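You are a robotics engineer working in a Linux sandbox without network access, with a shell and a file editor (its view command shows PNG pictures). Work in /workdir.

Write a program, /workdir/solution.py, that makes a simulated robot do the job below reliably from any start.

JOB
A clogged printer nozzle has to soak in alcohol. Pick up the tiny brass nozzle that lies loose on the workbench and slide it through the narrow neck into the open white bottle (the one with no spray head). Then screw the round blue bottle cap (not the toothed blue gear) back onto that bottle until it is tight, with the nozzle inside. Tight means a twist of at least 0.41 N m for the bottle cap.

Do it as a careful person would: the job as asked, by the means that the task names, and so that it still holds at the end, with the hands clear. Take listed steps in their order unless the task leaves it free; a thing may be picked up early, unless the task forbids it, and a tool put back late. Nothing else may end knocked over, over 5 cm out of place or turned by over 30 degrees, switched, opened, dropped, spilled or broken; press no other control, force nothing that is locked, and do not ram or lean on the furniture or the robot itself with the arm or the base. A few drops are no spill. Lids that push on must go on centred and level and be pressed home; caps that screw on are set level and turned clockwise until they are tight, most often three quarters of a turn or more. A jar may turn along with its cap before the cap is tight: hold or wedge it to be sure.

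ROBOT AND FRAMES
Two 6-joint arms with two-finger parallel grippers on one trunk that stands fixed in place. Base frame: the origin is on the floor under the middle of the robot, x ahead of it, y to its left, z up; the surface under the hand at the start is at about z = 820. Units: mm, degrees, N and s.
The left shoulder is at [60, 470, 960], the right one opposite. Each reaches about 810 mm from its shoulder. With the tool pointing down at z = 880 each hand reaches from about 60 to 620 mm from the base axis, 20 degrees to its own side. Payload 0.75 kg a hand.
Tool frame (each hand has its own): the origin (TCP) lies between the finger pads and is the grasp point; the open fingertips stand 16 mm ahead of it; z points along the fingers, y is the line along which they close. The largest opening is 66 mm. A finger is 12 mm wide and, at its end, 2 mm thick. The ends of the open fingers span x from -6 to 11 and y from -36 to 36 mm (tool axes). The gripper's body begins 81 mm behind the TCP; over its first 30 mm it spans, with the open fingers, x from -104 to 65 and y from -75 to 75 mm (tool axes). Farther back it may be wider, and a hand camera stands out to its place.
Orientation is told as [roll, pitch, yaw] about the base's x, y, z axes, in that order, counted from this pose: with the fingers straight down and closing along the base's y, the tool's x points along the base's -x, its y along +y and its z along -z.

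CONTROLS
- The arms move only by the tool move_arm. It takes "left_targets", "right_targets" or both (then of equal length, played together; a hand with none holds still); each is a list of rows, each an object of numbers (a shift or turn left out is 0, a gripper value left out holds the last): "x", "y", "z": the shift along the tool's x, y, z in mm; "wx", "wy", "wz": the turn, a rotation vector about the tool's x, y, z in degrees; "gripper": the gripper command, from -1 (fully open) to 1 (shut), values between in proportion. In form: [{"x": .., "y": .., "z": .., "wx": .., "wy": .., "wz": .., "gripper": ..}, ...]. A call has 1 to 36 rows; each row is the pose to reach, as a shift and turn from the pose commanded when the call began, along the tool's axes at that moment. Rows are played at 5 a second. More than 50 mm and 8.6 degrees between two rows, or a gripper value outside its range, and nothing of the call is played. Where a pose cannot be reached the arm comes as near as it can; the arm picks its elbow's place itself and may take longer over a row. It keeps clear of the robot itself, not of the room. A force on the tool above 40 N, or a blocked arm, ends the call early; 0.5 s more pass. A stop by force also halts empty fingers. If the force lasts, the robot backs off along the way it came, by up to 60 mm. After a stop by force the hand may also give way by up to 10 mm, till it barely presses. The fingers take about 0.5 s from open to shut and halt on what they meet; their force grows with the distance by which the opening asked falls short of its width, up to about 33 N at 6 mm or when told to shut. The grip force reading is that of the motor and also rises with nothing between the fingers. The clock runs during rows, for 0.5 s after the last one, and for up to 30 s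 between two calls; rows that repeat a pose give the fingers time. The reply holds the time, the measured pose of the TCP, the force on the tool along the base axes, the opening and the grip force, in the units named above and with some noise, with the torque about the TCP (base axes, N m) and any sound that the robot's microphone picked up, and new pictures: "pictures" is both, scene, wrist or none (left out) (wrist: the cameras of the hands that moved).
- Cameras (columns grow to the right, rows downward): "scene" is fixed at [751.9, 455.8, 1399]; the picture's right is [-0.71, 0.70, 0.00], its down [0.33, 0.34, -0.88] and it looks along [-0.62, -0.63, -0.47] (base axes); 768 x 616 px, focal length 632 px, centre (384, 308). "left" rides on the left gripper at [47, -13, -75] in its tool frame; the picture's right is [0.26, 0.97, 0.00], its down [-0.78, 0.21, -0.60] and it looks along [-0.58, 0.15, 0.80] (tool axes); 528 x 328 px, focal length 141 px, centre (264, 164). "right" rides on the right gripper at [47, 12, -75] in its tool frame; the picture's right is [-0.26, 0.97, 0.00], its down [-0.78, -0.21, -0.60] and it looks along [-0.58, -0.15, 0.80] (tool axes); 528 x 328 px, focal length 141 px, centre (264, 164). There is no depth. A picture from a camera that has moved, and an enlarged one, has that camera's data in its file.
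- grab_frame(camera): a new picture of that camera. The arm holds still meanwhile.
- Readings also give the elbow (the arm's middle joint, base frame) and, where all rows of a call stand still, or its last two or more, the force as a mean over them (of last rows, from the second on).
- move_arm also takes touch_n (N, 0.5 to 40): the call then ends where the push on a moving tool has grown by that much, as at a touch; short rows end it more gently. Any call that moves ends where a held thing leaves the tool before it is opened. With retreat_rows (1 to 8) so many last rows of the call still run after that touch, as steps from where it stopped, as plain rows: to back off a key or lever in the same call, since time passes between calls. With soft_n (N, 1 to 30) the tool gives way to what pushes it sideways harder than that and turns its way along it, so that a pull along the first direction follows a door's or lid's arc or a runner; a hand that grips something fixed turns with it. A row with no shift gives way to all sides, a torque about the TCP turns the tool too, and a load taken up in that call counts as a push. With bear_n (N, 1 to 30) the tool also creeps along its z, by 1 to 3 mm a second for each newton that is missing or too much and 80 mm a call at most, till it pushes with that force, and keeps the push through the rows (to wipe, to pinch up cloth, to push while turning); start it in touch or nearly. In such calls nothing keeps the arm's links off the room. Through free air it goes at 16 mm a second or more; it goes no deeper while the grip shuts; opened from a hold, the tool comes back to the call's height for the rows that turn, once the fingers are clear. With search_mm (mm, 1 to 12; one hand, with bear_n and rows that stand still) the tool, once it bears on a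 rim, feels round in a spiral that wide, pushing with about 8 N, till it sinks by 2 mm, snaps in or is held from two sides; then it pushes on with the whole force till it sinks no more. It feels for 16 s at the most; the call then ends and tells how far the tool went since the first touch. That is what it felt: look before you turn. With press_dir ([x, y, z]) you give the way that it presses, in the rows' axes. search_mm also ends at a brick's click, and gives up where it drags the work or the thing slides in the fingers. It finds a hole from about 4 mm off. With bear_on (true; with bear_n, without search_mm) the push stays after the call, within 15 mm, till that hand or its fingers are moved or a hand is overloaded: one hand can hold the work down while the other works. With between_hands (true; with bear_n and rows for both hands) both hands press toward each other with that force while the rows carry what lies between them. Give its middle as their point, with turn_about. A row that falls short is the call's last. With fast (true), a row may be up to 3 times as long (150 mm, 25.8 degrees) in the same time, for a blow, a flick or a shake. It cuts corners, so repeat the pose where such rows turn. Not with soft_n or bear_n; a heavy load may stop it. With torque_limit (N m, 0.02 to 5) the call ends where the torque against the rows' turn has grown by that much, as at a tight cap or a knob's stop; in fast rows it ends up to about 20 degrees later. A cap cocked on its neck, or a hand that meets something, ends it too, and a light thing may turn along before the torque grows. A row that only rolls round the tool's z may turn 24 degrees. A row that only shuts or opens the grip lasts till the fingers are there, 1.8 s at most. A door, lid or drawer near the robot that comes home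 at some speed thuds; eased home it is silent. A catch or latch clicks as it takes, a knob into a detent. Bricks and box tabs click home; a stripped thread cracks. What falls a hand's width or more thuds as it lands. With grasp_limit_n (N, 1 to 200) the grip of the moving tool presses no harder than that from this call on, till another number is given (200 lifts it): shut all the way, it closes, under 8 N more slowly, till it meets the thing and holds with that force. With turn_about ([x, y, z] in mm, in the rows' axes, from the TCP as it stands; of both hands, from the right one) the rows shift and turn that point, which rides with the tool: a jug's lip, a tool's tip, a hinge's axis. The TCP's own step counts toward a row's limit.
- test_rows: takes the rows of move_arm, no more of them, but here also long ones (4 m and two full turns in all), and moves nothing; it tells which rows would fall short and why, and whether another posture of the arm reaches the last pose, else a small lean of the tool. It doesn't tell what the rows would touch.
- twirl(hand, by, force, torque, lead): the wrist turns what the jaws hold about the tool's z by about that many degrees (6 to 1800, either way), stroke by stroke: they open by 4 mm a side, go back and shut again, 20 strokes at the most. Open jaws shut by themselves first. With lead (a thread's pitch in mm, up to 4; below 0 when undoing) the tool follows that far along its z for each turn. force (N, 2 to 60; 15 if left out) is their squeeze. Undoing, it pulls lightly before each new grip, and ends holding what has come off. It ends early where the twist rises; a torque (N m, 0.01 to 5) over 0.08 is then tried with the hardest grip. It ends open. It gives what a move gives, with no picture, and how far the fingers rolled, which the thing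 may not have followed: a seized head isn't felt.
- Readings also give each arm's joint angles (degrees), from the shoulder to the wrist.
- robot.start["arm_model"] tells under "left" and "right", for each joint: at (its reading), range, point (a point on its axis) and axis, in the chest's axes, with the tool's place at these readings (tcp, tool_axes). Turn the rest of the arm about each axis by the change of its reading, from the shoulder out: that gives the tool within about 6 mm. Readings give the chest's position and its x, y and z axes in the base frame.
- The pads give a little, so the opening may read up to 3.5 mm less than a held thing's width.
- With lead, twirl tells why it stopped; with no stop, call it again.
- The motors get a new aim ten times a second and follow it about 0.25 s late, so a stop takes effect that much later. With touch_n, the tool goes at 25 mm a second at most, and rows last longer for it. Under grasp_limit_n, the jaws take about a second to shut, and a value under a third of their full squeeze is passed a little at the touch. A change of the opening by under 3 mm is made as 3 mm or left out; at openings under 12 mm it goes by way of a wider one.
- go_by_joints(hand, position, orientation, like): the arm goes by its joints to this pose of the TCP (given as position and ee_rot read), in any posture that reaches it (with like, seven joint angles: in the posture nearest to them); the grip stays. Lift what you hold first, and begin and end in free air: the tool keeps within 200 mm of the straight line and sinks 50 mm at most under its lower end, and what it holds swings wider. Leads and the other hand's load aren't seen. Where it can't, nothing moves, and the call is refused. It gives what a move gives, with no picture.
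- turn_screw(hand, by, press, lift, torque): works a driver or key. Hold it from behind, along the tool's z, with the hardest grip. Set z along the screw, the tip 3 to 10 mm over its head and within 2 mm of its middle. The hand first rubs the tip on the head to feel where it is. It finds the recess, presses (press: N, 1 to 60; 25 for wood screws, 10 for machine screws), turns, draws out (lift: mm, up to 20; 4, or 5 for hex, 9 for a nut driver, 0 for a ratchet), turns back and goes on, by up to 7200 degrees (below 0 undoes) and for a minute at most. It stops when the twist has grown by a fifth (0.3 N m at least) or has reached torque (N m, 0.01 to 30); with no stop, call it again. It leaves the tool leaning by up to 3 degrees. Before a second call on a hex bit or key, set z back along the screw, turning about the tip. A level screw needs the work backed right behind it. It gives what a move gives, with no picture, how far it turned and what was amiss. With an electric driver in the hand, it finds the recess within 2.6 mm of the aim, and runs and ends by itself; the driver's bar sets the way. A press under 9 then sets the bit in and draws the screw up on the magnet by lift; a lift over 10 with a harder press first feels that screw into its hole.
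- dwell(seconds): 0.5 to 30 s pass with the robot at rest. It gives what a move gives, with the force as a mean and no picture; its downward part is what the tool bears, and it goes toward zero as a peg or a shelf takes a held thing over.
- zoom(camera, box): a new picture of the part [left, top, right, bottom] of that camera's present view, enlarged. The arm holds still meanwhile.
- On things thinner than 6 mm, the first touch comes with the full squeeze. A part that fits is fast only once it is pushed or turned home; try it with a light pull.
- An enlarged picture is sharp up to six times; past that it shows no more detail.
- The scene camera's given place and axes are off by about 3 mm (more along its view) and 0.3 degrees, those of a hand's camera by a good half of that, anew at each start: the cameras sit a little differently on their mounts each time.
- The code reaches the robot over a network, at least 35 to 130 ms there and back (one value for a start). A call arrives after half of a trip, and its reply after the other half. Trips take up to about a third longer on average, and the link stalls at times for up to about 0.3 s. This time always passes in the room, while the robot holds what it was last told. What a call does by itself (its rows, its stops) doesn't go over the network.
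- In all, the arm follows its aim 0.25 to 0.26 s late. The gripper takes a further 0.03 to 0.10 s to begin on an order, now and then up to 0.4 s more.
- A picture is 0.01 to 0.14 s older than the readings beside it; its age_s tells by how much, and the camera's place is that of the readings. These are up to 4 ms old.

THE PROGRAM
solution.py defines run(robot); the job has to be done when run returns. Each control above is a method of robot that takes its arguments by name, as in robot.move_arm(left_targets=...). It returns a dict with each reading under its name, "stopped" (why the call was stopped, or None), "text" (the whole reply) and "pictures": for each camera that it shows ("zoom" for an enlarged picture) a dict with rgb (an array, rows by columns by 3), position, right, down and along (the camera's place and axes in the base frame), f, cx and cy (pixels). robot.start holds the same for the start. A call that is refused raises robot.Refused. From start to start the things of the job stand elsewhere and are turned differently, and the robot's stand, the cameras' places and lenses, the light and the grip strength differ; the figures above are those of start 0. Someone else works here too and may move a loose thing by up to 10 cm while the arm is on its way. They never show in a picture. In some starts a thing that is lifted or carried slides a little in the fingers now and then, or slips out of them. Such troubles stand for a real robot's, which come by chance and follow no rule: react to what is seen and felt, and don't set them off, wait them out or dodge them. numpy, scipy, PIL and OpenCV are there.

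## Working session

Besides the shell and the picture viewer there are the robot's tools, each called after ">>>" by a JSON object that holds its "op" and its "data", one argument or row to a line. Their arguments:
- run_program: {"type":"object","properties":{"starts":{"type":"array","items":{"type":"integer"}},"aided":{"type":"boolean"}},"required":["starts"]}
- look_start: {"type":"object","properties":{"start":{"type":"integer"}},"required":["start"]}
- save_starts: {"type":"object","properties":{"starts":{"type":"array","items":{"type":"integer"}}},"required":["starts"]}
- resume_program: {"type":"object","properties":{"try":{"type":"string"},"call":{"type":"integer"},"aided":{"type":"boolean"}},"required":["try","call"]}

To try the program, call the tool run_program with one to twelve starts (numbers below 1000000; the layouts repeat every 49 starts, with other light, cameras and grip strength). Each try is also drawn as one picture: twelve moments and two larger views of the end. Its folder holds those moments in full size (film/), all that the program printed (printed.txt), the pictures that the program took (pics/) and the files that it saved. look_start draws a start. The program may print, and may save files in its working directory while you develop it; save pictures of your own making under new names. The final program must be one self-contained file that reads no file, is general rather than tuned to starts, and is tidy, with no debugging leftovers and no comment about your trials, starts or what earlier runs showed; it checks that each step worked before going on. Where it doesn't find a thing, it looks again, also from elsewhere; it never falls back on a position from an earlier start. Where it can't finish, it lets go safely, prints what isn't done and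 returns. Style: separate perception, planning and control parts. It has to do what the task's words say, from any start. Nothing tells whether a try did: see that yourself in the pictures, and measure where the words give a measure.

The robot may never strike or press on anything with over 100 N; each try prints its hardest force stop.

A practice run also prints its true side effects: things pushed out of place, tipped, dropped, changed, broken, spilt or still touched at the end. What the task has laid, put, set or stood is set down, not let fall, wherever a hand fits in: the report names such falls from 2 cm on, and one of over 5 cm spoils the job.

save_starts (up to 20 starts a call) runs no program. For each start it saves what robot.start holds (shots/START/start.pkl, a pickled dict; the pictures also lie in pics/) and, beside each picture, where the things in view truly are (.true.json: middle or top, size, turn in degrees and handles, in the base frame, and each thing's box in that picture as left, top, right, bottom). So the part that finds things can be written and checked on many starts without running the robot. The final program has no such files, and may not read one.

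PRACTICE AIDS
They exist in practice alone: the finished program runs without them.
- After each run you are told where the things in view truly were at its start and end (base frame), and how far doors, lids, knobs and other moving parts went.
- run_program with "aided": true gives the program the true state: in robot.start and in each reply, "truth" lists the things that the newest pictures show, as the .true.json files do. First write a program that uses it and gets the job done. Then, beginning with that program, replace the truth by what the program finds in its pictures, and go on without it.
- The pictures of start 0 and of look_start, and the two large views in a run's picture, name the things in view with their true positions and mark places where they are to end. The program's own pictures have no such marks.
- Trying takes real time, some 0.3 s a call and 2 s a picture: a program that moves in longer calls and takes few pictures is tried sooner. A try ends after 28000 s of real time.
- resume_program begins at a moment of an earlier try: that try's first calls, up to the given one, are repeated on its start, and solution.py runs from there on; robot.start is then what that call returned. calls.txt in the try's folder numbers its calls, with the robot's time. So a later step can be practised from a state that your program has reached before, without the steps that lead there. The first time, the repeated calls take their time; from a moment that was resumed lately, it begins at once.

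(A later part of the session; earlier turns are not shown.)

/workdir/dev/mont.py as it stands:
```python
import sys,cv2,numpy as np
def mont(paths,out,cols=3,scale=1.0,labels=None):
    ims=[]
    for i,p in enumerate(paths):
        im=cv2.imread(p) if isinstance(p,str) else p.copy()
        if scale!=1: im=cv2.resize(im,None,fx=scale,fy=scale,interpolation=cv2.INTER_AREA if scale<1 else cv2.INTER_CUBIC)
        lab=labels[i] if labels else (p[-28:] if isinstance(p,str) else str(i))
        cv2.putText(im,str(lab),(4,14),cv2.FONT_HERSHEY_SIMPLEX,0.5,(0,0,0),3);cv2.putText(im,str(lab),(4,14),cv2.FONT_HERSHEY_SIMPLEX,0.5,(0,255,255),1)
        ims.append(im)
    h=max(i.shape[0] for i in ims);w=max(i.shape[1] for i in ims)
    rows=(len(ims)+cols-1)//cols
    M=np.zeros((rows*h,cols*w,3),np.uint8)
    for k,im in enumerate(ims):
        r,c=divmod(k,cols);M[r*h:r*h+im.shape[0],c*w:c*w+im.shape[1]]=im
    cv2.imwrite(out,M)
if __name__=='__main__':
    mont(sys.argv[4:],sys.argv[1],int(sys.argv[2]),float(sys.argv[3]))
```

>>> {"op": "run_program", "data": {
  "starts": [35,36,37,38,39,40,41,42,43,44]
}}

```text
start 35: the program ran to its end; ended at 278 s after 222 calls; force stops 0; side effects: none; picture: runs/041_start35/film.png
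truly, at the start (base frame, mm): brass nozzle middle [282.0, 391.0, 830.0], turned -25.0 degrees; alcohol bottle middle [398.0, 148.0, 909.0], turned 123.0 degrees; lamp head middle [544.0, -560.0, 977.0], turned to -0.0 degrees (shut 0.0, open 60.0); lamp neck middle [549.0, -680.0, 986.0], turned to -0.1 degrees (shut 0.0, open 50.0); spray bottle trigger middle [593.0, 100.0, 1000.0], turned to -0.0 degrees (shut 0.0, open 20.0); test cube middle [380.0, 459.0, 830.0], turned -90.0 degrees; sanding block middle [560.0, 295.0, 835.0], turned 22.0 degrees
truly, at the end (base frame, mm): alcohol bottle middle [395.0, 147.0, 909.0], turned 122.0 degrees; bottle cap middle [395.0, 147.0, 994.0], turned -170.0 degrees; test cube middle [380.0, 459.0, 830.0], turned -90.0 degrees; lamp head middle [544.0, -560.0, 977.0], turned to -0.0 degrees (shut 0.0, open 60.0); sanding block middle [560.0, 295.0, 835.0], turned 22.0 degrees; printed panel middle [575.0, 425.0, 830.0], turned -97.0 degrees; caliper slider middle [539.0, 531.0, 830.0], slid to -0.0 (shut 0.0, open 130.0); lamp neck middle [549.0, -680.0, 986.0], turned to -0.1 degrees (shut 0.0, open 50.0); spray bottle trigger middle [593.0, 100.0, 1000.0], turned to -0.0 degrees (shut 0.0, open 20.0); lamp plug middle [658.0, -325.0, 867.0], turned -90.0 degrees; digital caliper middle [604.0, 524.0, 823.0], turned 0.0 degrees; filament curl middle [530.0, 610.0, 827.0], turned 150.0 degrees; sponge middle [585.0, 185.0, 836.0]; printer plug middle [658.0, -210.0, 867.0], turned -90.0 degrees
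truly, parts that move: lamp head turns from 0 (shut) to 60 (open) degrees: -0 at the start, -0 to -0 on the way, -0 at the end; lamp neck turns from 0 (shut) to 50 (open) degrees: -0.1 at the start, -0.1 to -0.1 on the way, -0.1 at the end; spray bottle trigger turns from 0 (shut) to 20 (open) degrees: -0 at the start, -0 to -0 on the way, -0 at the end; caliper slider slides from 0 (shut) to 130 (open) mm: -0 at the start, -0 to -0 on the way, -0 at the end
The nozzle is in the bottle, and the cap is on tight.

start 36: the program ran to its end; ended at 336 s after 256 calls; force stops 0; side effects: none; picture: runs/041_start36/film.png
truly, at the start (base frame, mm): brass nozzle middle [491.0, 149.0, 830.0], turned 120.0 degrees; alcohol bottle middle [433.0, -43.0, 909.0], turned -70.0 degrees; bottle cap middle [360.0, -70.0, 828.0], turned -90.0 degrees; spray bottle trigger middle [593.0, 100.0, 1000.0], turned to -0.0 degrees (shut 0.0, open 20.0); caliper slider middle [539.0, 531.0, 830.0], slid to -0.0 (shut 0.0, open 130.0); test cube middle [467.0, 270.0, 830.0], turned -90.0 degrees; printed panel middle [575.0, 425.0, 830.0], turned -97.0 degrees
truly, at the end (base frame, mm): alcohol bottle middle [430.0, -42.0, 909.0], turned -71.0 degrees; lamp head middle [544.0, -560.0, 977.0], turned to -0.0 degrees (shut 0.0, open 60.0); test cube middle [467.0, 270.0, 830.0], turned -90.0 degrees; bottle cap middle [430.0, -42.0, 994.0], turned 154.0 degrees; sanding block middle [560.0, 295.0, 835.0], turned 22.0 degrees; printed panel middle [575.0, 425.0, 830.0], turned -97.0 degrees; caliper slider middle [539.0, 531.0, 830.0], slid to -0.0 (shut 0.0, open 130.0); spray bottle trigger middle [593.0, 100.0, 1000.0], turned to -0.0 degrees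 (shut 0.0, open 20.0); lamp neck middle [549.0, -680.0, 986.0], turned to -0.1 degrees (shut 0.0, open 50.0); lamp plug middle [658.0, -325.0, 867.0], turned -90.0 degrees; digital caliper middle [604.0, 523.0, 823.0], turned 0.0 degrees; filament curl middle [530.0, 610.0, 827.0], turned 150.0 degrees; sponge middle [585.0, 185.0, 836.0]; printer plug middle [658.0, -210.0, 867.0], turned -90.0 degrees
truly, parts that move: spray bottle trigger turns from 0 (shut) to 20 (open) degrees: -0 at the start, -0 to -0 on the way, -0 at the end; caliper slider slides from 0 (shut) to 130 (open) mm: -0 at the start, -0 to -0 on the way, -0 at the end; lamp head turns from 0 (shut) to 60 (open) degrees: -0 at the start, -0 to -0 on the way, -0 at the end; lamp neck turns from 0 (shut) to 50 (open) degrees: -0.1 at the start, -0.1 to -0.1 on the way, -0.1 at the end
The nozzle is in the bottle, and the cap is on tight.

start 37: the program ran to its end; ended at 317 s after 242 calls; force stops 0; side effects: none; picture: runs/041_start37/film.png
truly, at the start (base frame, mm): brass nozzle middle [481.0, 187.0, 830.0], turned 107.0 degrees; alcohol bottle middle [445.0, -26.0, 909.0], turned 44.0 degrees; bottle cap middle [360.0, -70.0, 828.0], turned -90.0 degrees; spray bottle trigger middle [593.0, 100.0, 1000.0], turned to -0.0 degrees (shut 0.0, open 20.0); test cube middle [457.0, 270.0, 830.0], turned -90.0 degrees; alcohol spray bottle middle [600.0, 70.0, 932.0], turned -76.0 degrees
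truly, at the end (base frame, mm): alcohol bottle middle [446.0, -26.0, 909.0], turned 44.0 degrees; lamp head middle [544.0, -560.0, 977.0], turned to -0.0 degrees (shut 0.0, open 60.0); test cube middle [457.0, 270.0, 830.0], turned -90.0 degrees; sanding block middle [560.0, 295.0, 835.0], turned 22.0 degrees; printed panel middle [575.0, 425.0, 830.0], turned -97.0 degrees; caliper slider middle [539.0, 531.0, 830.0], slid to -0.0 (shut 0.0, open 130.0); lamp neck middle [549.0, -680.0, 986.0], turned to -0.1 degrees (shut 0.0, open 50.0); bottle cap middle [446.0, -26.0, 994.0], turned 143.0 degrees; spray bottle trigger middle [593.0, 100.0, 1000.0], turned to -0.0 degrees (shut 0.0, open 20.0); lamp plug middle [658.0, -325.0, 867.0], turned -90.0 degrees; digital caliper middle [604.0, 523.0, 823.0], turned 0.0 degrees; filament curl middle [530.0, 610.0, 827.0], turned 150.0 degrees; sponge middle [585.0, 185.0, 836.0]; printer plug middle [658.0, -210.0, 867.0], turned -90.0 degrees
truly, parts that move: spray bottle trigger turns from 0 (shut) to 20 (open) degrees: -0 at the start, -0 to -0 on the way, -0 at the end; lamp head turns from 0 (shut) to 60 (open) degrees: -0 at the start, -0 to -0 on the way, -0 at the end; lamp neck turns from 0 (shut) to 50 (open) degrees: -0.1 at the start, -0.1 to -0.1 on the way, -0.1 at the end; caliper slider slides from 0 (shut) to 130 (open) mm: -0 at the start, -0 to -0 on the way, -0 at the end
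The nozzle is in the bottle, and the cap is on tight.

start 38: the program ran to its end; ended at 253 s after 195 calls; force stops 0; side effects: none; picture: runs/041_start38/film.png
truly, at the start (base frame, mm): brass nozzle middle [332.0, 141.0, 830.0], turned 38.0 degrees; alcohol bottle middle [294.0, -66.0, 909.0], turned -8.0 degrees; bottle cap middle [360.0, -170.0, 828.0], turned -90.0 degrees; spray bottle trigger middle [593.0, 0.0, 1000.0], turned to -0.0 degrees (shut 0.0, open 20.0); caliper slider middle [539.0, 431.0, 830.0], slid to -0.0 (shut 0.0, open 130.0); alcohol spray bottle middle [600.0, -30.0, 932.0], turned -76.0 degrees
truly, at the end (base frame, mm): alcohol bottle middle [298.0, -67.0, 909.0], turned -9.0 degrees; bottle cap middle [298.0, -67.0, 994.0], turned -131.0 degrees; caliper slider middle [539.0, 431.0, 830.0], slid to -0.0 (shut 0.0, open 130.0); test cube middle [293.0, 170.0, 830.0], turned -90.0 degrees; lamp head middle [544.0, -660.0, 977.0], turned to -0.0 degrees (shut 0.0, open 60.0); printed panel middle [575.0, 325.0, 830.0], turned -97.0 degrees; filament curl middle [530.0, 510.0, 827.0], turned 150.0 degrees; digital caliper middle [604.0, 423.0, 823.0], turned 0.0 degrees; lamp plug middle [658.0, -425.0, 867.0], turned -90.0 degrees; printer plug middle [658.0, -310.0, 867.0], turned -90.0 degrees; dryer plug middle [658.0, -195.0, 867.0], turned -90.0 degrees; paint brush middle [600.0, 580.0, 828.0], turned -14.0 degrees
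truly, parts that move: spray bottle trigger turns from 0 (shut) to 20 (open) degrees: -0 at the start, -0 to -0 on the way, -0 at the end; caliper slider slides from 0 (shut) to 130 (open) mm: -0 at the start, -0 to -0 on the way, -0 at the end; lamp head turns from 0 (shut) to 60 (open) degrees: -0 at the start, -0 to -0 on the way, -0 at the end
The nozzle is in the bottle, and the cap is on tight.

start 39: the program ran to its end; ended at 308 s after 245 calls; force stops 0; side effects: none; picture: runs/041_start39/film.png
truly, at the start (base frame, mm): brass nozzle middle [339.0, 60.0, 830.0], turned 86.0 degrees; alcohol bottle middle [390.0, -25.0, 909.0], turned 92.0 degrees; bottle cap middle [360.0, -120.0, 828.0], turned -90.0 degrees; test cube middle [380.0, 295.0, 830.0], turned -90.0 degrees; spray bottle trigger middle [593.0, 50.0, 1000.0], turned to -0.0 degrees (shut 0.0, open 20.0); caliper slider middle [539.0, 481.0, 830.0], slid to -0.0 (shut 0.0, open 130.0)
truly, at the end (base frame, mm): alcohol bottle middle [391.0, -24.0, 909.0], turned 93.0 degrees; test cube middle [380.0, 295.0, 830.0], turned -90.0 degrees; lamp head middle [544.0, -610.0, 977.0], turned to -0.0 degrees (shut 0.0, open 60.0); caliper slider middle [539.0, 481.0, 830.0], slid to -0.0 (shut 0.0, open 130.0); printed panel middle [575.0, 375.0, 830.0], turned -97.0 degrees; bottle cap middle [391.0, -24.0, 994.0], turned -165.0 degrees; sanding block middle [560.0, 245.0, 835.0], turned 22.0 degrees; filament curl middle [530.0, 560.0, 827.0], turned 150.0 degrees; digital caliper middle [604.0, 473.0, 823.0], turned 0.0 degrees; lamp plug middle [658.0, -375.0, 867.0], turned -90.0 degrees; printer plug middle [658.0, -260.0, 867.0], turned -90.0 degrees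; lamp neck middle [549.0, -730.0, 986.0], turned to -0.1 degrees (shut 0.0, open 50.0); spray bottle trigger middle [593.0, 50.0, 1000.0], turned to -0.0 degrees (shut 0.0, open 20.0)
truly, parts that move: spray bottle trigger turns from 0 (shut) to 20 (open) degrees: -0 at the start, -0 to -0 on the way, -0 at the end; caliper slider slides from 0 (shut) to 130 (open) mm: -0 at the start, -0 to -0 on the way, -0 at the end; lamp head turns from 0 (shut) to 60 (open) degrees: -0 at the start, -0 to -0 on the way, -0 at the end; lamp neck turns from 0 (shut) to 50 (open) degrees: -0.1 at the start, -0.1 to -0.1 on the way, -0.1 at the end
The nozzle is in the bottle, and the cap is on tight.

start 40: the program ran to its end; ended at 283 s after 226 calls; force stops 0; side effects: none; picture: runs/041_start40/film.png
truly, at the start (base frame, mm): brass nozzle middle [512.0, 143.0, 830.0], turned -156.0 degrees; alcohol bottle middle [442.0, 8.0, 909.0], turned 122.0 degrees; lamp head middle [594.0, -660.0, 977.0], turned to -0.0 degrees (shut 0.0, open 60.0); test cube middle [430.0, 289.0, 830.0], turned -90.0 degrees; spray bottle trigger middle [643.0, 0.0, 1000.0], turned to -0.0 degrees (shut 0.0, open 20.0)
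truly, at the end (base frame, mm): alcohol bottle middle [444.0, 5.0, 909.0], turned 122.0 degrees; test cube middle [430.0, 289.0, 830.0], turned -90.0 degrees; bottle cap middle [444.0, 5.0, 994.0], turned -161.0 degrees; lamp head middle [594.0, -660.0, 977.0], turned to -0.0 degrees (shut 0.0, open 60.0); printed panel middle [625.0, 325.0, 830.0], turned -97.0 degrees; digital caliper middle [654.0, 424.0, 823.0], turned 0.0 degrees; sanding block middle [610.0, 195.0, 835.0], turned 22.0 degrees
truly, parts that move: lamp head turns from 0 (shut) to 60 (open) degrees: -0 at the start, -0 to -0 on the way, -0 at the end; spray bottle trigger turns from 0 (shut) to 20 (open) degrees: -0 at the start, -0 to -0 on the way, -0 at the end; caliper slider slides from 0 (shut) to 130 (open) mm: -0 at the start, -0 to -0 on the way, -0 at the end
The nozzle is in the bottle, and the cap is on tight.

start 41: the program ran to its end; ended at 260 s after 199 calls; force stops 0; side effects: none; picture: runs/041_start41/film.png
truly, at the start (base frame, mm): brass nozzle middle [455.0, 265.0, 830.0], turned 47.0 degrees; alcohol bottle middle [380.0, 76.0, 909.0], turned 21.0 degrees; lamp head middle [544.0, -610.0, 977.0], turned to -0.0 degrees (shut 0.0, open 60.0); spray bottle trigger middle [593.0, 50.0, 1000.0], turned to -0.0 degrees (shut 0.0, open 20.0); lamp neck middle [549.0, -730.0, 986.0], turned to -0.1 degrees (shut 0.0, open 50.0); test cube middle [380.0, 400.0, 830.0], turned -90.0 degrees; sanding block middle [560.0, 245.0, 835.0], turned 22.0 degrees
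truly, at the end (base frame, mm): alcohol bottle middle [377.0, 73.0, 909.0], turned 20.0 degrees; test cube middle [380.0, 400.0, 830.0], turned -90.0 degrees; bottle cap middle [377.0, 73.0, 994.0], turned 173.0 degrees; lamp head middle [544.0, -610.0, 977.0], turned to -0.0 degrees (shut 0.0, open 60.0); caliper slider middle [539.0, 481.0, 830.0], slid to -0.0 (shut 0.0, open 130.0); printed panel middle [575.0, 375.0, 830.0], turned -97.0 degrees; sanding block middle [560.0, 245.0, 835.0], turned 22.0 degrees; filament curl middle [530.0, 560.0, 827.0], turned 150.0 degrees; digital caliper middle [604.0, 474.0, 823.0], turned 0.0 degrees; lamp plug middle [658.0, -375.0, 867.0], turned -90.0 degrees; printer plug middle [658.0, -260.0, 867.0], turned -90.0 degrees; lamp neck middle [549.0, -730.0, 986.0], turned to -0.1 degrees (shut 0.0, open 50.0); spray bottle trigger middle [593.0, 50.0, 1000.0], turned to -0.0 degrees (shut 0.0, open 20.0)
truly, parts that move: lamp head turns from 0 (shut) to 60 (open) degrees: -0 at the start, -0 to -0 on the way, -0 at the end; spray bottle trigger turns from 0 (shut) to 20 (open) degrees: -0 at the start, -0 to -0 on the way, -0 at the end; lamp neck turns from 0 (shut) to 50 (open) degrees: -0.1 at the start, -0.1 to -0.1 on the way, -0.1 at the end; caliper slider slides from 0 (shut) to 130 (open) mm: -0 at the start, -0 to -0 on the way, -0 at the end
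The nozzle is in the bottle, and the cap is on tight.

start 42: the program ran to its end; ended at 267 s after 211 calls; force stops 0; side effects: none; picture: runs/041_start42/film.png
truly, at the start (base frame, mm): brass nozzle middle [382.0, 132.0, 830.0], turned -115.0 degrees; alcohol bottle middle [508.0, 40.0, 909.0], turned -21.0 degrees; lamp head middle [594.0, -560.0, 977.0], turned to -0.0 degrees (shut 0.0, open 60.0); test cube middle [323.0, 270.0, 830.0], turned -90.0 degrees; lamp neck middle [599.0, -680.0, 986.0], turned to -0.1 degrees (shut 0.0, open 50.0); spray bottle trigger middle [643.0, 100.0, 1000.0], turned to -0.0 degrees (shut 0.0, open 20.0); bottle cap middle [410.0, -70.0, 828.0], turned -90.0 degrees
truly, at the end (base frame, mm): alcohol bottle middle [506.0, 40.0, 909.0], turned -27.0 degrees; test cube middle [323.0, 270.0, 830.0], turned -90.0 degrees; lamp head middle [594.0, -560.0, 977.0], turned to -0.0 degrees (shut 0.0, open 60.0); bottle cap middle [506.0, 40.0, 994.0], turned 132.0 degrees; sanding block middle [610.0, 295.0, 835.0], turned 22.0 degrees; printed panel middle [625.0, 425.0, 830.0], turned -97.0 degrees; caliper slider middle [589.0, 531.0, 830.0], slid to -0.0 (shut 0.0, open 130.0); lamp neck middle [599.0, -680.0, 986.0], turned to -0.1 degrees (shut 0.0, open 50.0); spray bottle trigger middle [643.0, 100.0, 1000.0], turned to -0.0 degrees (shut 0.0, open 20.0); lamp plug middle [708.0, -325.0, 867.0], turned -90.0 degrees; filament curl middle [580.0, 610.0, 827.0], turned 150.0 degrees
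truly, parts that move: lamp head turns from 0 (shut) to 60 (open) degrees: -0 at the start, -0 to -0 on the way, -0 at the end; lamp neck turns from 0 (shut) to 50 (open) degrees: -0.1 at the start, -0.1 to -0.1 on the way, -0.1 at the end; spray bottle trigger turns from 0 (shut) to 20 (open) degrees: -0 at the start, -0 to -0 on the way, -0 at the end; caliper slider slides from 0 (shut) to 130 (open) mm: -0 at the start, -0 to -0 on the way, -0 at the end
The nozzle is in the bottle, and the cap is on tight.

start 43: the program ran to its end; ended at 277 s after 217 calls; force stops 0; side effects: none; picture: runs/041_start43/film.png
truly, at the start (base frame, mm): brass nozzle middle [453.0, 183.0, 830.0], turned 20.0 degrees; alcohol bottle middle [293.0, 100.0, 909.0], turned 172.0 degrees; lamp head middle [544.0, -610.0, 977.0], turned to -0.0 degrees (shut 0.0, open 60.0); test cube middle [380.0, 321.0, 830.0], turned -90.0 degrees; spray bottle trigger middle [593.0, 50.0, 1000.0], turned to -0.0 degrees (shut 0.0, open 20.0); sanding block middle [560.0, 245.0, 835.0], turned 22.0 degrees
truly, at the end (base frame, mm): alcohol bottle middle [290.0, 100.0, 909.0], turned 169.0 degrees; test cube middle [380.0, 321.0, 830.0], turned -90.0 degrees; bottle cap middle [290.0, 100.0, 994.0], turned 174.0 degrees; lamp head middle [544.0, -610.0, 977.0], turned to -0.0 degrees (shut 0.0, open 60.0); caliper slider middle [539.0, 481.0, 830.0], slid to -0.0 (shut 0.0, open 130.0); printed panel middle [575.0, 375.0, 830.0], turned -97.0 degrees; sanding block middle [560.0, 245.0, 835.0], turned 22.0 degrees; filament curl middle [530.0, 560.0, 827.0], turned 150.0 degrees; digital caliper middle [604.0, 474.0, 823.0], turned 0.0 degrees; lamp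 plug middle [658.0, -375.0, 867.0], turned -90.0 degrees; printer plug middle [658.0, -260.0, 867.0], turned -90.0 degrees; filament curl middle [645.0, 300.0, 827.0], turned -90.0 degrees; lamp neck middle [549.0, -730.0, 986.0], turned to -0.1 degrees (shut 0.0, open 50.0); spray bottle trigger middle [593.0, 50.0, 1000.0], turned to -0.0 degrees (shut 0.0, open 20.0)
truly, parts that move: lamp head turns from 0 (shut) to 60 (open) degrees: -0 at the start, -0 to -0 on the way, -0 at the end; spray bottle trigger turns from 0 (shut) to 20 (open) degrees: -0 at the start, -0 to -0 on the way, -0 at the end; caliper slider slides from 0 (shut) to 130 (open) mm: -0 at the start, -0 to -0 on the way, -0 at the end; lamp neck turns from 0 (shut) to 50 (open) degrees: -0.1 at the start, -0.1 to -0.1 on the way, -0.1 at the end
The nozzle is in the bottle, and the cap is on tight.

start 44: the program ran to its end; ended at 329 s after 263 calls; force stops 0; side effects: none; picture: runs/041_start44/film.png
truly, at the start (base frame, mm): brass nozzle middle [568.0, 211.0, 830.0], turned 102.0 degrees; alcohol bottle middle [543.0, -45.0, 909.0], turned 145.0 degrees; bottle cap middle [460.0, -120.0, 828.0], turned -90.0 degrees; test cube middle [451.0, 220.0, 830.0], turned -90.0 degrees
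truly, at the end (base frame, mm): alcohol bottle middle [548.0, -48.0, 909.0], turned 145.0 degrees; test cube middle [451.0, 220.0, 830.0], turned -90.0 degrees; lamp head middle [644.0, -610.0, 977.0], turned to -0.0 degrees (shut 0.0, open 60.0); bottle cap middle [548.0, -48.0, 994.0], turned -143.0 degrees; caliper slider middle [639.0, 481.0, 830.0], slid to -0.0 (shut 0.0, open 130.0); printed panel middle [675.0, 375.0, 830.0], turned -97.0 degrees
truly, parts that move: lamp head turns from 0 (shut) to 60 (open) degrees: -0 at the start, -0 to -0 on the way, -0 at the end; spray bottle trigger turns from 0 (shut) to 20 (open) degrees: -0 at the start, -0 to -0 on the way, -0 at the end; caliper slider slides from 0 (shut) to 130 (open) mm: -0 at the start, -0 to -0 on the way, -0 at the end
The nozzle is in the bottle, and the cap is on tight.
```

View /workdir/runs/041_start36/film.png

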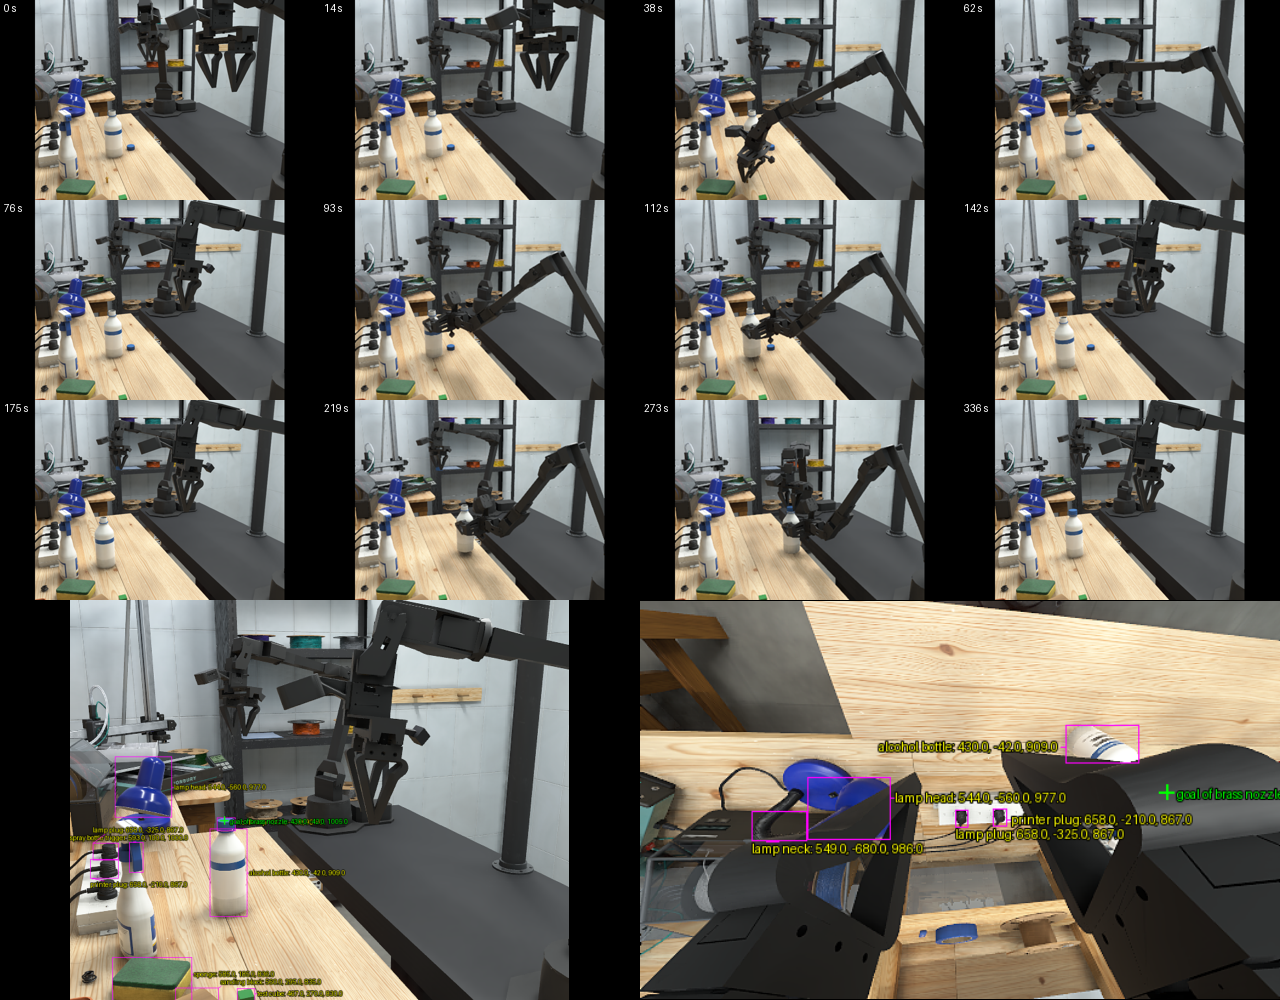

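```bash
cd /workdir/runs; ls 041_start35; ls 041_start35/film; sed -n 44,66p 041_start35/calls.txt; ls 041_start35/pics | grep png | head -40 | tr '\n' ' '; cat 041_start35/pics/$(ls 041_start35/pics | grep zoom.json | sed -n 18p)
```

```text
calls.txt
film
film.png
pics
printed.txt
solution.py
00_0s.png
01_16s.png
02_34s.png
03_57s.png
04_64s.png
05_89s.png
06_101s.png
07_126s.png
08_150s.png
09_189s.png
10_226s.png
11_278s.png
44 49.6 s zoom
45 50.1 s zoom
46 51.6 s move_arm
47 53.4 s move_arm
48 56.2 s move_arm
49 57.4 s move_arm
50 57.5 s grab_frame
51 57.7 s zoom
52 58.0 s grab_frame
53 58.2 s grab_frame
54 58.3 s zoom
55 59.2 s grab_frame
56 59.4 s zoom
57 61.0 s move_arm
58 64.2 s move_arm
59 64.3 s zoom
60 67.2 s move_arm
61 68.4 s move_arm
62 69.6 s move_arm
63 69.7 s zoom
64 69.8 s zoom
65 70.0 s zoom
66 71.6 s move_arm
000_left.png 000_right.png 000_scene.png 001_scene.png 002_zoom.png 003_scene.png 004_zoom.png 011_zoom.png 016_zoom.png 017_zoom.png 018_zoom.png 020_zoom.png 023_zoom.png 025_zoom.png 029_zoom.png 032_zoom.png 036_zoom.png 040_zoom.png 043_zoom.png 044_zoom.png 047_zoom.png 049_zoom.png 051_zoom.png 052_zoom.png 059_scene.png 060_zoom.png 061_left.png 062_right.png 063_zoom.png 064_scene.png 065_zoom.png 069_zoom.png 074_zoom.png 075_zoom.png 076_zoom.png 078_zoom.png 080_zoom.png 084_zoom.png 087_zoom.png 091_zoom.png {"position": [344.9, 171.9, 1084.5], "right": [0.4762, 0.8782, -0.044], "down": [0.6216, -0.3009, 0.7232], "along": [0.622, -0.3718, -0.6892], "f": 405.8, "cx": 253.9, "cy": 321.2, "age_s": 0.023}
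```

```bash
cd /workdir/dev; cat > fin.py <<'E'
import sys,glob,os,cv2,json,numpy as np
from mont import mont
run=sys.argv[1]
A=[];B=[];L=[]
for d in sorted(glob.glob(f'/workdir/runs/{run}_start*')):
    P=sorted(glob.glob(d+'/pics/*.png'))[3:]
    i=next(k for k,p in enumerate(P) if p.endswith('_left.png') and k>15 and (P[k+1].endswith('_right.png') or P[k+2].endswith('_right.png')))
    while not P[i].endswith('_scene.png'): i-=1
    A.append(cv2.resize(cv2.imread(P[i-1]),(396,246),interpolation=cv2.INTER_AREA)); L.append(d[-7:]+' '+os.path.basename(P[i-1]))
    im=cv2.imread(sorted(glob.glob(d+'/film/*.png'))[-1]); h,w=im.shape[:2]
    B.append(cv2.resize(im[int(h*.42):int(h*.98),:int(w*.72)],(396,246),interpolation=cv2.INTER_AREA))
mont(A,'m1.png',4,labels=L); mont(B,'m2.png',4,labels=[l[:7] for l in L])
E
python fin.py 041
```

```text
(no output)
```

View /workdir/dev/m1.png

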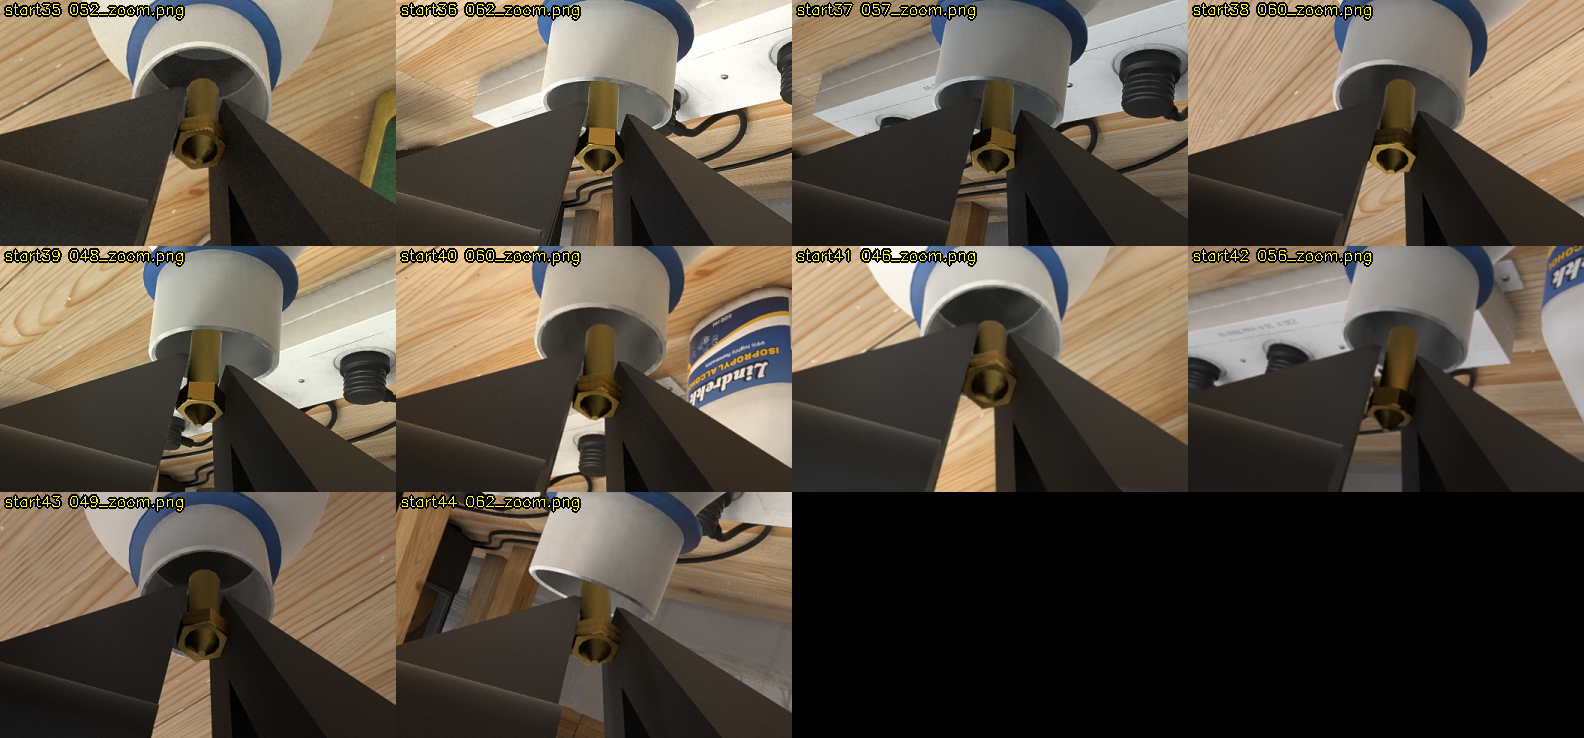

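View /workdir/dev/m2.png

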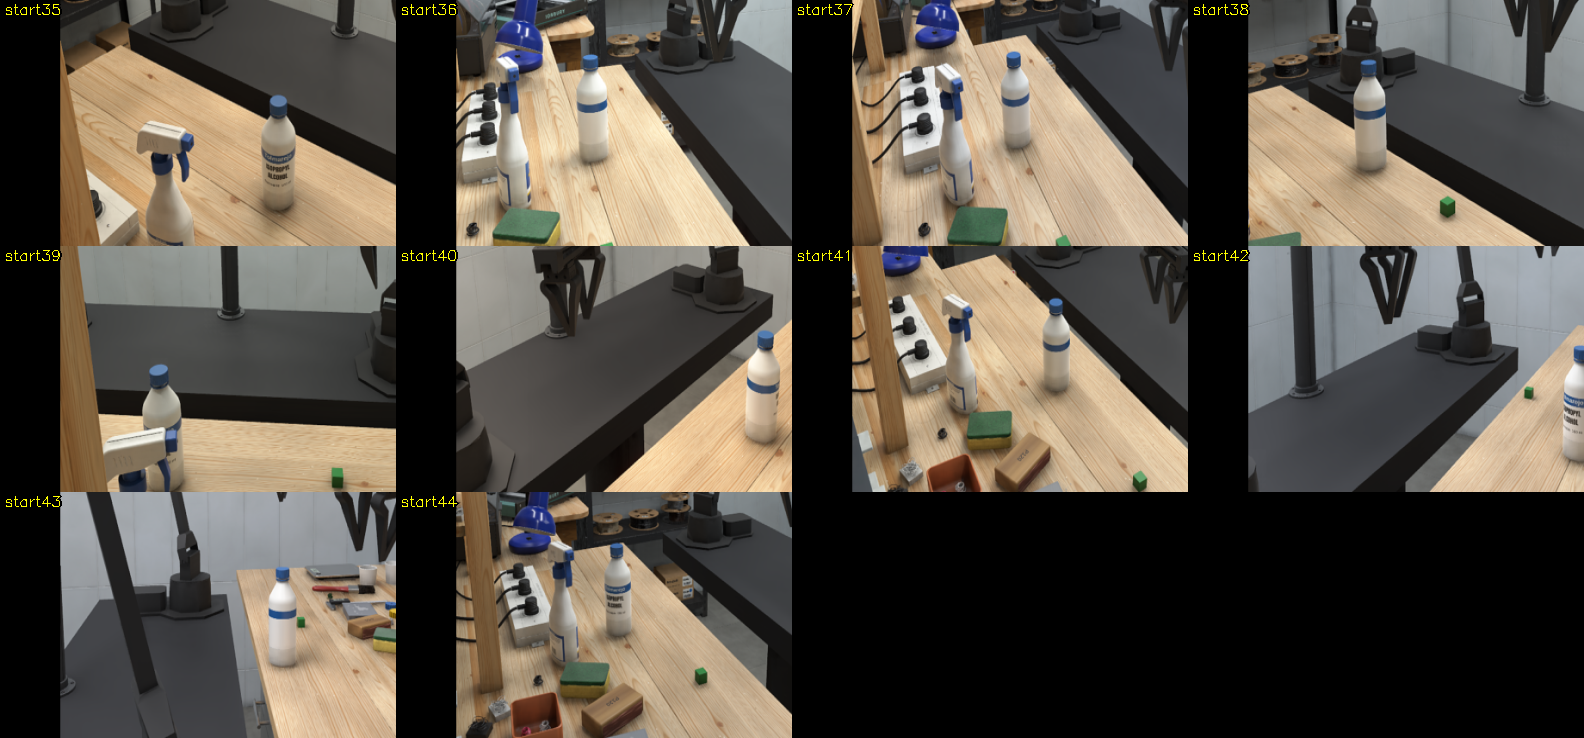

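>>> {"op": "run_program", "data": {
  "starts": [45,46,47,48]
}}

```text
start 45: the program ran to its end; ended at 281 s after 222 calls; force stops 0; side effects: none; picture: runs/042_start45/film.png
truly, at the start (base frame, mm): brass nozzle middle [478.0, 317.0, 830.0], turned 66.0 degrees; alcohol bottle middle [294.0, 128.0, 909.0], turned -71.0 degrees; lamp head middle [544.0, -660.0, 977.0], turned to -0.0 degrees (shut 0.0, open 60.0); test cube middle [380.0, 318.0, 830.0], turned -90.0 degrees; lamp neck middle [549.0, -780.0, 986.0], turned to -0.1 degrees (shut 0.0, open 50.0)
truly, at the end (base frame, mm): alcohol bottle middle [293.0, 124.0, 909.0], turned -73.0 degrees; bottle cap middle [293.0, 124.0, 994.0], turned -176.0 degrees; test cube middle [380.0, 318.0, 830.0], turned -90.0 degrees; caliper slider middle [539.0, 431.0, 830.0], slid to -0.0 (shut 0.0, open 130.0); lamp head middle [544.0, -660.0, 977.0], turned to -0.0 degrees (shut 0.0, open 60.0); printed panel middle [575.0, 325.0, 830.0], turned -97.0 degrees; digital caliper middle [604.0, 424.0, 823.0], turned 0.0 degrees; lamp plug middle [658.0, -425.0, 867.0], turned -90.0 degrees; printer plug middle [658.0, -310.0, 867.0], turned -90.0 degrees; sanding block middle [560.0, 195.0, 835.0], turned 22.0 degrees; dryer plug middle [658.0, -195.0, 867.0], turned -90.0 degrees
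truly, parts that move: lamp head turns from 0 (shut) to 60 (open) degrees: -0 at the start, -0 to -0 on the way, -0 at the end; lamp neck turns from 0 (shut) to 50 (open) degrees: -0.1 at the start, -0.1 to -0.1 on the way, -0.1 at the end; caliper slider slides from 0 (shut) to 130 (open) mm: -0 at the start, -0 to -0 on the way, -0 at the end; spray bottle trigger turns from 0 (shut) to 20 (open) degrees: -0 at the start, -0 to -0 on the way, -0 at the end
Setback: the bottle is not where it was.
The nozzle is in the bottle, and the cap is on tight.

start 46: the program ran to its end; ended at 257 s after 204 calls; force stops 0; side effects: none; picture: runs/042_start46/film.png
truly, at the start (base frame, mm): brass nozzle middle [542.0, 225.0, 830.0], turned -64.0 degrees; alcohol bottle middle [411.0, 90.0, 909.0], turned -157.0 degrees; lamp head middle [594.0, -560.0, 977.0], turned to -0.0 degrees (shut 0.0, open 60.0); lamp neck middle [599.0, -680.0, 986.0], turned to -0.1 degrees (shut 0.0, open 50.0); spray bottle trigger middle [643.0, 100.0, 1000.0], turned to -0.0 degrees (shut 0.0, open 20.0); test cube middle [491.0, 270.0, 830.0], turned -90.0 degrees
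truly, at the end (base frame, mm): alcohol bottle middle [416.0, 93.0, 909.0], turned -158.0 degrees; bottle cap middle [416.0, 93.0, 994.0], turned -167.0 degrees; lamp head middle [594.0, -560.0, 977.0], turned to -0.0 degrees (shut 0.0, open 60.0); test cube middle [491.0, 270.0, 830.0], turned -90.0 degrees; sanding block middle [610.0, 295.0, 835.0], turned 22.0 degrees; printed panel middle [625.0, 425.0, 830.0], turned -97.0 degrees; caliper slider middle [589.0, 531.0, 830.0], slid to -0.0 (shut 0.0, open 130.0); lamp neck middle [599.0, -680.0, 986.0], turned to -0.1 degrees (shut 0.0, open 50.0); spray bottle trigger middle [643.0, 100.0, 1000.0], turned to -0.0 degrees (shut 0.0, open 20.0); lamp plug middle [708.0, -325.0, 867.0], turned -90.0 degrees
truly, parts that move: lamp head turns from 0 (shut) to 60 (open) degrees: -0 at the start, -0 to -0 on the way, -0 at the end; lamp neck turns from 0 (shut) to 50 (open) degrees: -0.1 at the start, -0.1 to -0.1 on the way, -0.1 at the end; spray bottle trigger turns from 0 (shut) to 20 (open) degrees: -0 at the start, -0 to -0 on the way, -0 at the end; caliper slider slides from 0 (shut) to 130 (open) mm: -0 at the start, -0 to -0 on the way, -0 at the end
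The nozzle is in the bottle, and the cap is on tight.

start 47: the program ran to its end; ended at 429 s after 336 calls; force stops 0; side effects: none; picture: runs/042_start47/film.png
truly, at the start (base frame, mm): brass nozzle middle [331.0, -15.0, 830.0], turned 106.0 degrees; alcohol bottle middle [402.0, 39.0, 909.0], turned -161.0 degrees; lamp head middle [544.0, -610.0, 977.0], turned to -0.0 degrees (shut 0.0, open 60.0); spray bottle trigger middle [593.0, 50.0, 1000.0], turned to -0.0 degrees (shut 0.0, open 20.0); test cube middle [380.0, 186.0, 830.0], turned -90.0 degrees; lamp neck middle [549.0, -730.0, 986.0], turned to -0.1 degrees (shut 0.0, open 50.0); bottle cap middle [360.0, -120.0, 828.0], turned -90.0 degrees; alcohol spray bottle middle [600.0, 20.0, 932.0], turned -76.0 degrees
truly, at the end (base frame, mm): alcohol bottle middle [401.0, 42.0, 909.0], turned -161.0 degrees; lamp head middle [544.0, -610.0, 977.0], turned to -0.0 degrees (shut 0.0, open 60.0); test cube middle [380.0, 186.0, 830.0], turned -90.0 degrees; bottle cap middle [401.0, 42.0, 994.0], turned 167.0 degrees; caliper slider middle [539.0, 481.0, 830.0], slid to -0.0 (shut 0.0, open 130.0); digital caliper middle [604.0, 474.0, 823.0], turned 0.0 degrees; lamp plug middle [658.0, -375.0, 867.0], turned -90.0 degrees; printer plug middle [658.0, -260.0, 867.0], turned -90.0 degrees; lamp neck middle [549.0, -730.0, 986.0], turned to -0.1 degrees (shut 0.0, open 50.0); spray bottle trigger middle [593.0, 50.0, 1000.0], turned to -0.0 degrees (shut 0.0, open 20.0)
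truly, parts that move: lamp head turns from 0 (shut) to 60 (open) degrees: -0 at the start, -0 to -0 on the way, -0 at the end; spray bottle trigger turns from 0 (shut) to 20 (open) degrees: -0 at the start, -0 to -0 on the way, -0 at the end; lamp neck turns from 0 (shut) to 50 (open) degrees: -0.1 at the start, -0.1 to -0.1 on the way, -0.1 at the end; caliper slider slides from 0 (shut) to 130 (open) mm: -0 at the start, -0 to -0 on the way, -0 at the end
The nozzle is in the bottle, and the cap is on tight.

start 48: the program ran to its end; ended at 289 s after 218 calls; force stops 0; side effects: none; picture: runs/042_start48/film.png
truly, at the start (base frame, mm): brass nozzle middle [313.0, 411.0, 830.0], turned -48.0 degrees; alcohol bottle middle [394.0, 168.0, 909.0], turned -124.0 degrees; lamp head middle [544.0, -610.0, 977.0], turned to -0.0 degrees (shut 0.0, open 60.0); test cube middle [380.0, 404.0, 830.0], turned -90.0 degrees; lamp neck middle [549.0, -730.0, 986.0], turned to -0.1 degrees (shut 0.0, open 50.0); spray bottle trigger middle [593.0, 50.0, 1000.0], turned to -0.0 degrees (shut 0.0, open 20.0); sanding block middle [560.0, 245.0, 835.0], turned 22.0 degrees
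truly, at the end (base frame, mm): alcohol bottle middle [393.0, 165.0, 909.0], turned -126.0 degrees; bottle cap middle [393.0, 165.0, 994.0], turned -169.0 degrees; test cube middle [380.0, 404.0, 830.0], turned -90.0 degrees; lamp head middle [544.0, -610.0, 977.0], turned to -0.0 degrees (shut 0.0, open 60.0); caliper slider middle [539.0, 481.0, 830.0], slid to -0.0 (shut 0.0, open 130.0); printed panel middle [575.0, 375.0, 830.0], turned -97.0 degrees; sanding block middle [560.0, 245.0, 835.0], turned 22.0 degrees; filament curl middle [530.0, 560.0, 827.0], turned 150.0 degrees; lamp plug middle [658.0, -375.0, 867.0], turned -90.0 degrees; digital caliper middle [604.0, 474.0, 823.0], turned 0.0 degrees; printer plug middle [658.0, -260.0, 867.0], turned -90.0 degrees; lamp neck middle [549.0, -730.0, 986.0], turned to -0.1 degrees (shut 0.0, open 50.0); spray bottle trigger middle [593.0, 50.0, 1000.0], turned to -0.0 degrees (shut 0.0, open 20.0)
truly, parts that move: lamp head turns from 0 (shut) to 60 (open) degrees: -0 at the start, -0 to -0 on the way, -0 at the end; lamp neck turns from 0 (shut) to 50 (open) degrees: -0.1 at the start, -0.1 to -0.1 on the way, -0.1 at the end; spray bottle trigger turns from 0 (shut) to 20 (open) degrees: -0 at the start, -0 to -0 on the way, -0 at the end; caliper slider slides from 0 (shut) to 130 (open) mm: -0 at the start, -0 to -0 on the way, -0 at the end
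The nozzle is in the bottle, and the cap is on tight.
```

```bash
cd /workdir/dev; python fin.py 042; cd ../runs/042_start45; ls pics | grep png | tr '\n' ' '; echo; awk '{printf "%s:%s:%s ", $1,$2,substr($4,1,5)}' calls.txt
```

```text
000_left.png 000_right.png 000_scene.png 001_scene.png 002_zoom.png 003_scene.png 004_zoom.png 005_zoom.png 013_zoom.png 014_zoom.png 015_zoom.png 020_zoom.png 021_scene.png 022_zoom.png 025_zoom.png 028_zoom.png 029_zoom.png 030_zoom.png 032_zoom.png 034_zoom.png 038_zoom.png 040_zoom.png 044_zoom.png 048_zoom.png 050_zoom.png 051_zoom.png 053_zoom.png 056_zoom.png 059_zoom.png 060_zoom.png 069_scene.png 070_zoom.png 071_zoom.png 072_zoom.png 073_left.png 074_zoom.png 075_right.png 076_zoom.png 077_scene.png 078_zoom.png 081_zoom.png 085_zoom.png 086_zoom.png 087_zoom.png 089_zoom.png 092_zoom.png 095_zoom.png 097_zoom.png 101_zoom.png 106_zoom.png 107_scene.png 108_left.png 109_right.png 112_zoom.png 117_zoom.png 119_zoom.png 121_zoom.png 124_zoom.png 127_zoom.png 131_zoom.png 134_zoom.png 137_zoom.png 139_zoom.png 144_zoom.png 147_zoom.png 151_zoom.png 153_zoom.png 155_zoom.png 157_zoom.png 160_zoom.png 162_zoom.png 164_zoom.png 169_zoom.png 172_zoom.png 180_zoom.png 184_zoom.png 186_zoom.png 188_zoom.png 190_zoom.png 192_zoom.png 215_zoom.png 225_zoom.png 227_zoom.png 230_zoom.png 232_zoom.png 234_zoom.png 236_zoom.png 238_zoom.png 240_zoom.png 245_zoom.png 
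1:0.2:grab_ 2:3.0:zoom 3:3.9:grab_ 4:4.1:zoom 5:5.0:zoom 6:7.8:move_ 7:9.0:move_ 8:10.2:move_ 9:11.6:move_ 10:14.2:move_ 11:14.3:zoom 12:16.3:zoom 13:16.6:zoom 14:19.8:move_ 15:20.9:move_ 16:22.1:move_ 17:22.2:zoom 18:23.0:grab_ 19:23.2:zoom 20:25.4:move_ 21:27.6:move_ 22:27.7:zoom 23:31.7:move_ 24:31.7:zoom 25:31.9:zoom 26:32.2:zoom 27:34.4:move_ 28:34.5:zoom 29:36.4:move_ 30:36.4:zoom 31:38.5:move_ 32:39.7:move_ 33:39.8:zoom 34:41.5:move_ 35:41.5:zoom 36:43.1:move_ 37:44.9:move_ 38:45.0:zoom 39:48.2:move_ 40:51.0:move_ 41:51.1:zoom 42:53.0:move_ 43:53.1:zoom 44:53.3:zoom 45:55.2:move_ 46:55.4:zoom 47:56.9:move_ 48:57.0:zoom 49:59.0:move_ 50:60.2:move_ 51:60.2:zoom 52:60.7:zoom 53:62.2:move_ 54:63.8:move_ 55:65.0:move_ 56:67.7:move_ 57:68.9:move_ 58:70.1:move_ 59:70.2:grab_ 60:70.4:zoom 61:71.2:zoom 62:71.5:zoom 63:71.7:grab_ 64:71.9:zoom 65:72.0:grab_ 66:72.1:zoom 67:72.9:grab_ 68:73.1:zoom 69:74.8:move_ 70:77.4:move_ 71:77.5:zoom 72:80.4:move_ 73:81.6:move_ 74:81.7:zoom 75:81.8:zoom 76:82.0:zoom 77:83.8:move_ 78:83.8:zoom 79:85.5:move_ 80:85.6:zoom 81:87.5:move_ 82:88.7:move_ 83:88.8:zoom 84:90.5:move_ 85:90.5:zoom 86:92.0:move_ 87:93.8:move_ 88:93.9:zoom 89:97.0:move_ 90:99.8:move_ 91:101.0:move_ 92:101.0:zoom 93:101.2:grab_ 94:101.3:grab_ 95:101.4:grab_ 96:103.3:move_ 97:106.4:go_by 98:106.5:zoom 99:109.0:move_ 100:110.2:move_ 101:111.4:move_ 102:111.5:zoom 103:113.3:move_ 104:113.4:zoom 105:114.7:move_ 106:114.8:zoom 107:116.4:move_ 108:116.5:zoom 109:117.8:move_ 110:119.0:move_ 111:119.1:zoom 112:120.6:move_ 113:121.8:move_ 114:121.8:zoom 115:124.7:move_ 116:126.1:move_ 117:126.2:zoom 118:128.3:move_ 119:128.4:zoom 120:131.0:move_ 121:131.1:zoom 122:133.5:move_ 123:134.8:move_ 124:136.3:move_ 125:136.4:zoom 126:138.7:move_ 127:140.2:move_ 128:140.2:zoom 129:142.4:move_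 130:143.6:move_ 131:143.7:zoom 132:145.9:move_ 133:145.9:zoom 134:148.2:move_ 135:148.3:zoom 136:150.4:move_ 137:150.5:zoom 138:152.6:move_ 139:152.6:zoom 140:154.8:move_ 141:154.8:zoom 142:156.9:move_ 143:157.0:zoom 144:160.1:move_ 145:161.3:move_ 146:162.5:move_ 147:162.6:zoom 148:164.1:move_ 149:165.5:move_ 150:165.6:zoom 151:167.2:move_ 152:171.9:move_ 153:173.8:move_ 154:175.0:move_ 155:176.2:move_ 156:177.4:move_ 157:177.5:zoom 158:180.2:move_ 159:181.4:move_ 160:181.5:zoom 161:183.4:move_ 162:183.5:zoom 163:185.2:move_ 164:185.3:zoom 165:188.2:move_ 166:188.3:zoom 167:190.1:move_ 168:190.1:zoom 169:192.2:move_ 170:194.2:move_ 171:196.2:move_ 172:198.2:move_ 173:200.2:move_ 174:202.2:move_ 175:204.2:move_ 176:206.2:move_ 177:208.2:move_ 178:210.2:move_ 179:212.1:move_ 180:214.1:move_ 181:216.9:move_ 182:218.3:move_ 183:219.7:move_ 184:221.1:move_ 185:222.3:move_ 186:223.7:move_ 187:225.7:move_ 188:225.8:zoom 189:227.8:move_ 190:232.3:move_ 191:233.5:move_ 192:234.7:move_ 193:236.5:move_ 194:238.3:move_ 195:239.7:move_ 196:241.1:move_ 197:241.1:zoom 198:243.8:move_ 199:243.9:zoom 200:246.4:move_ 201:246.5:zoom 202:249.0:move_ 203:249.1:zoom 204:251.6:move_ 205:251.7:zoom 206:254.1:move_ 207:254.2:zoom 208:256.6:move_ 209:256.6:zoom 210:258.9:move_ 211:259.0:zoom 212:262.8:move_ 213:263.9:move_ 214:265.3:move_ 215:265.4:zoom 216:267.3:move_ 217:271.8:move_ 218:273.4:move_ 219:275.4:move_ 220:278.4:go_by 221:279.6:move_ 222:280.8:move_ 
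```

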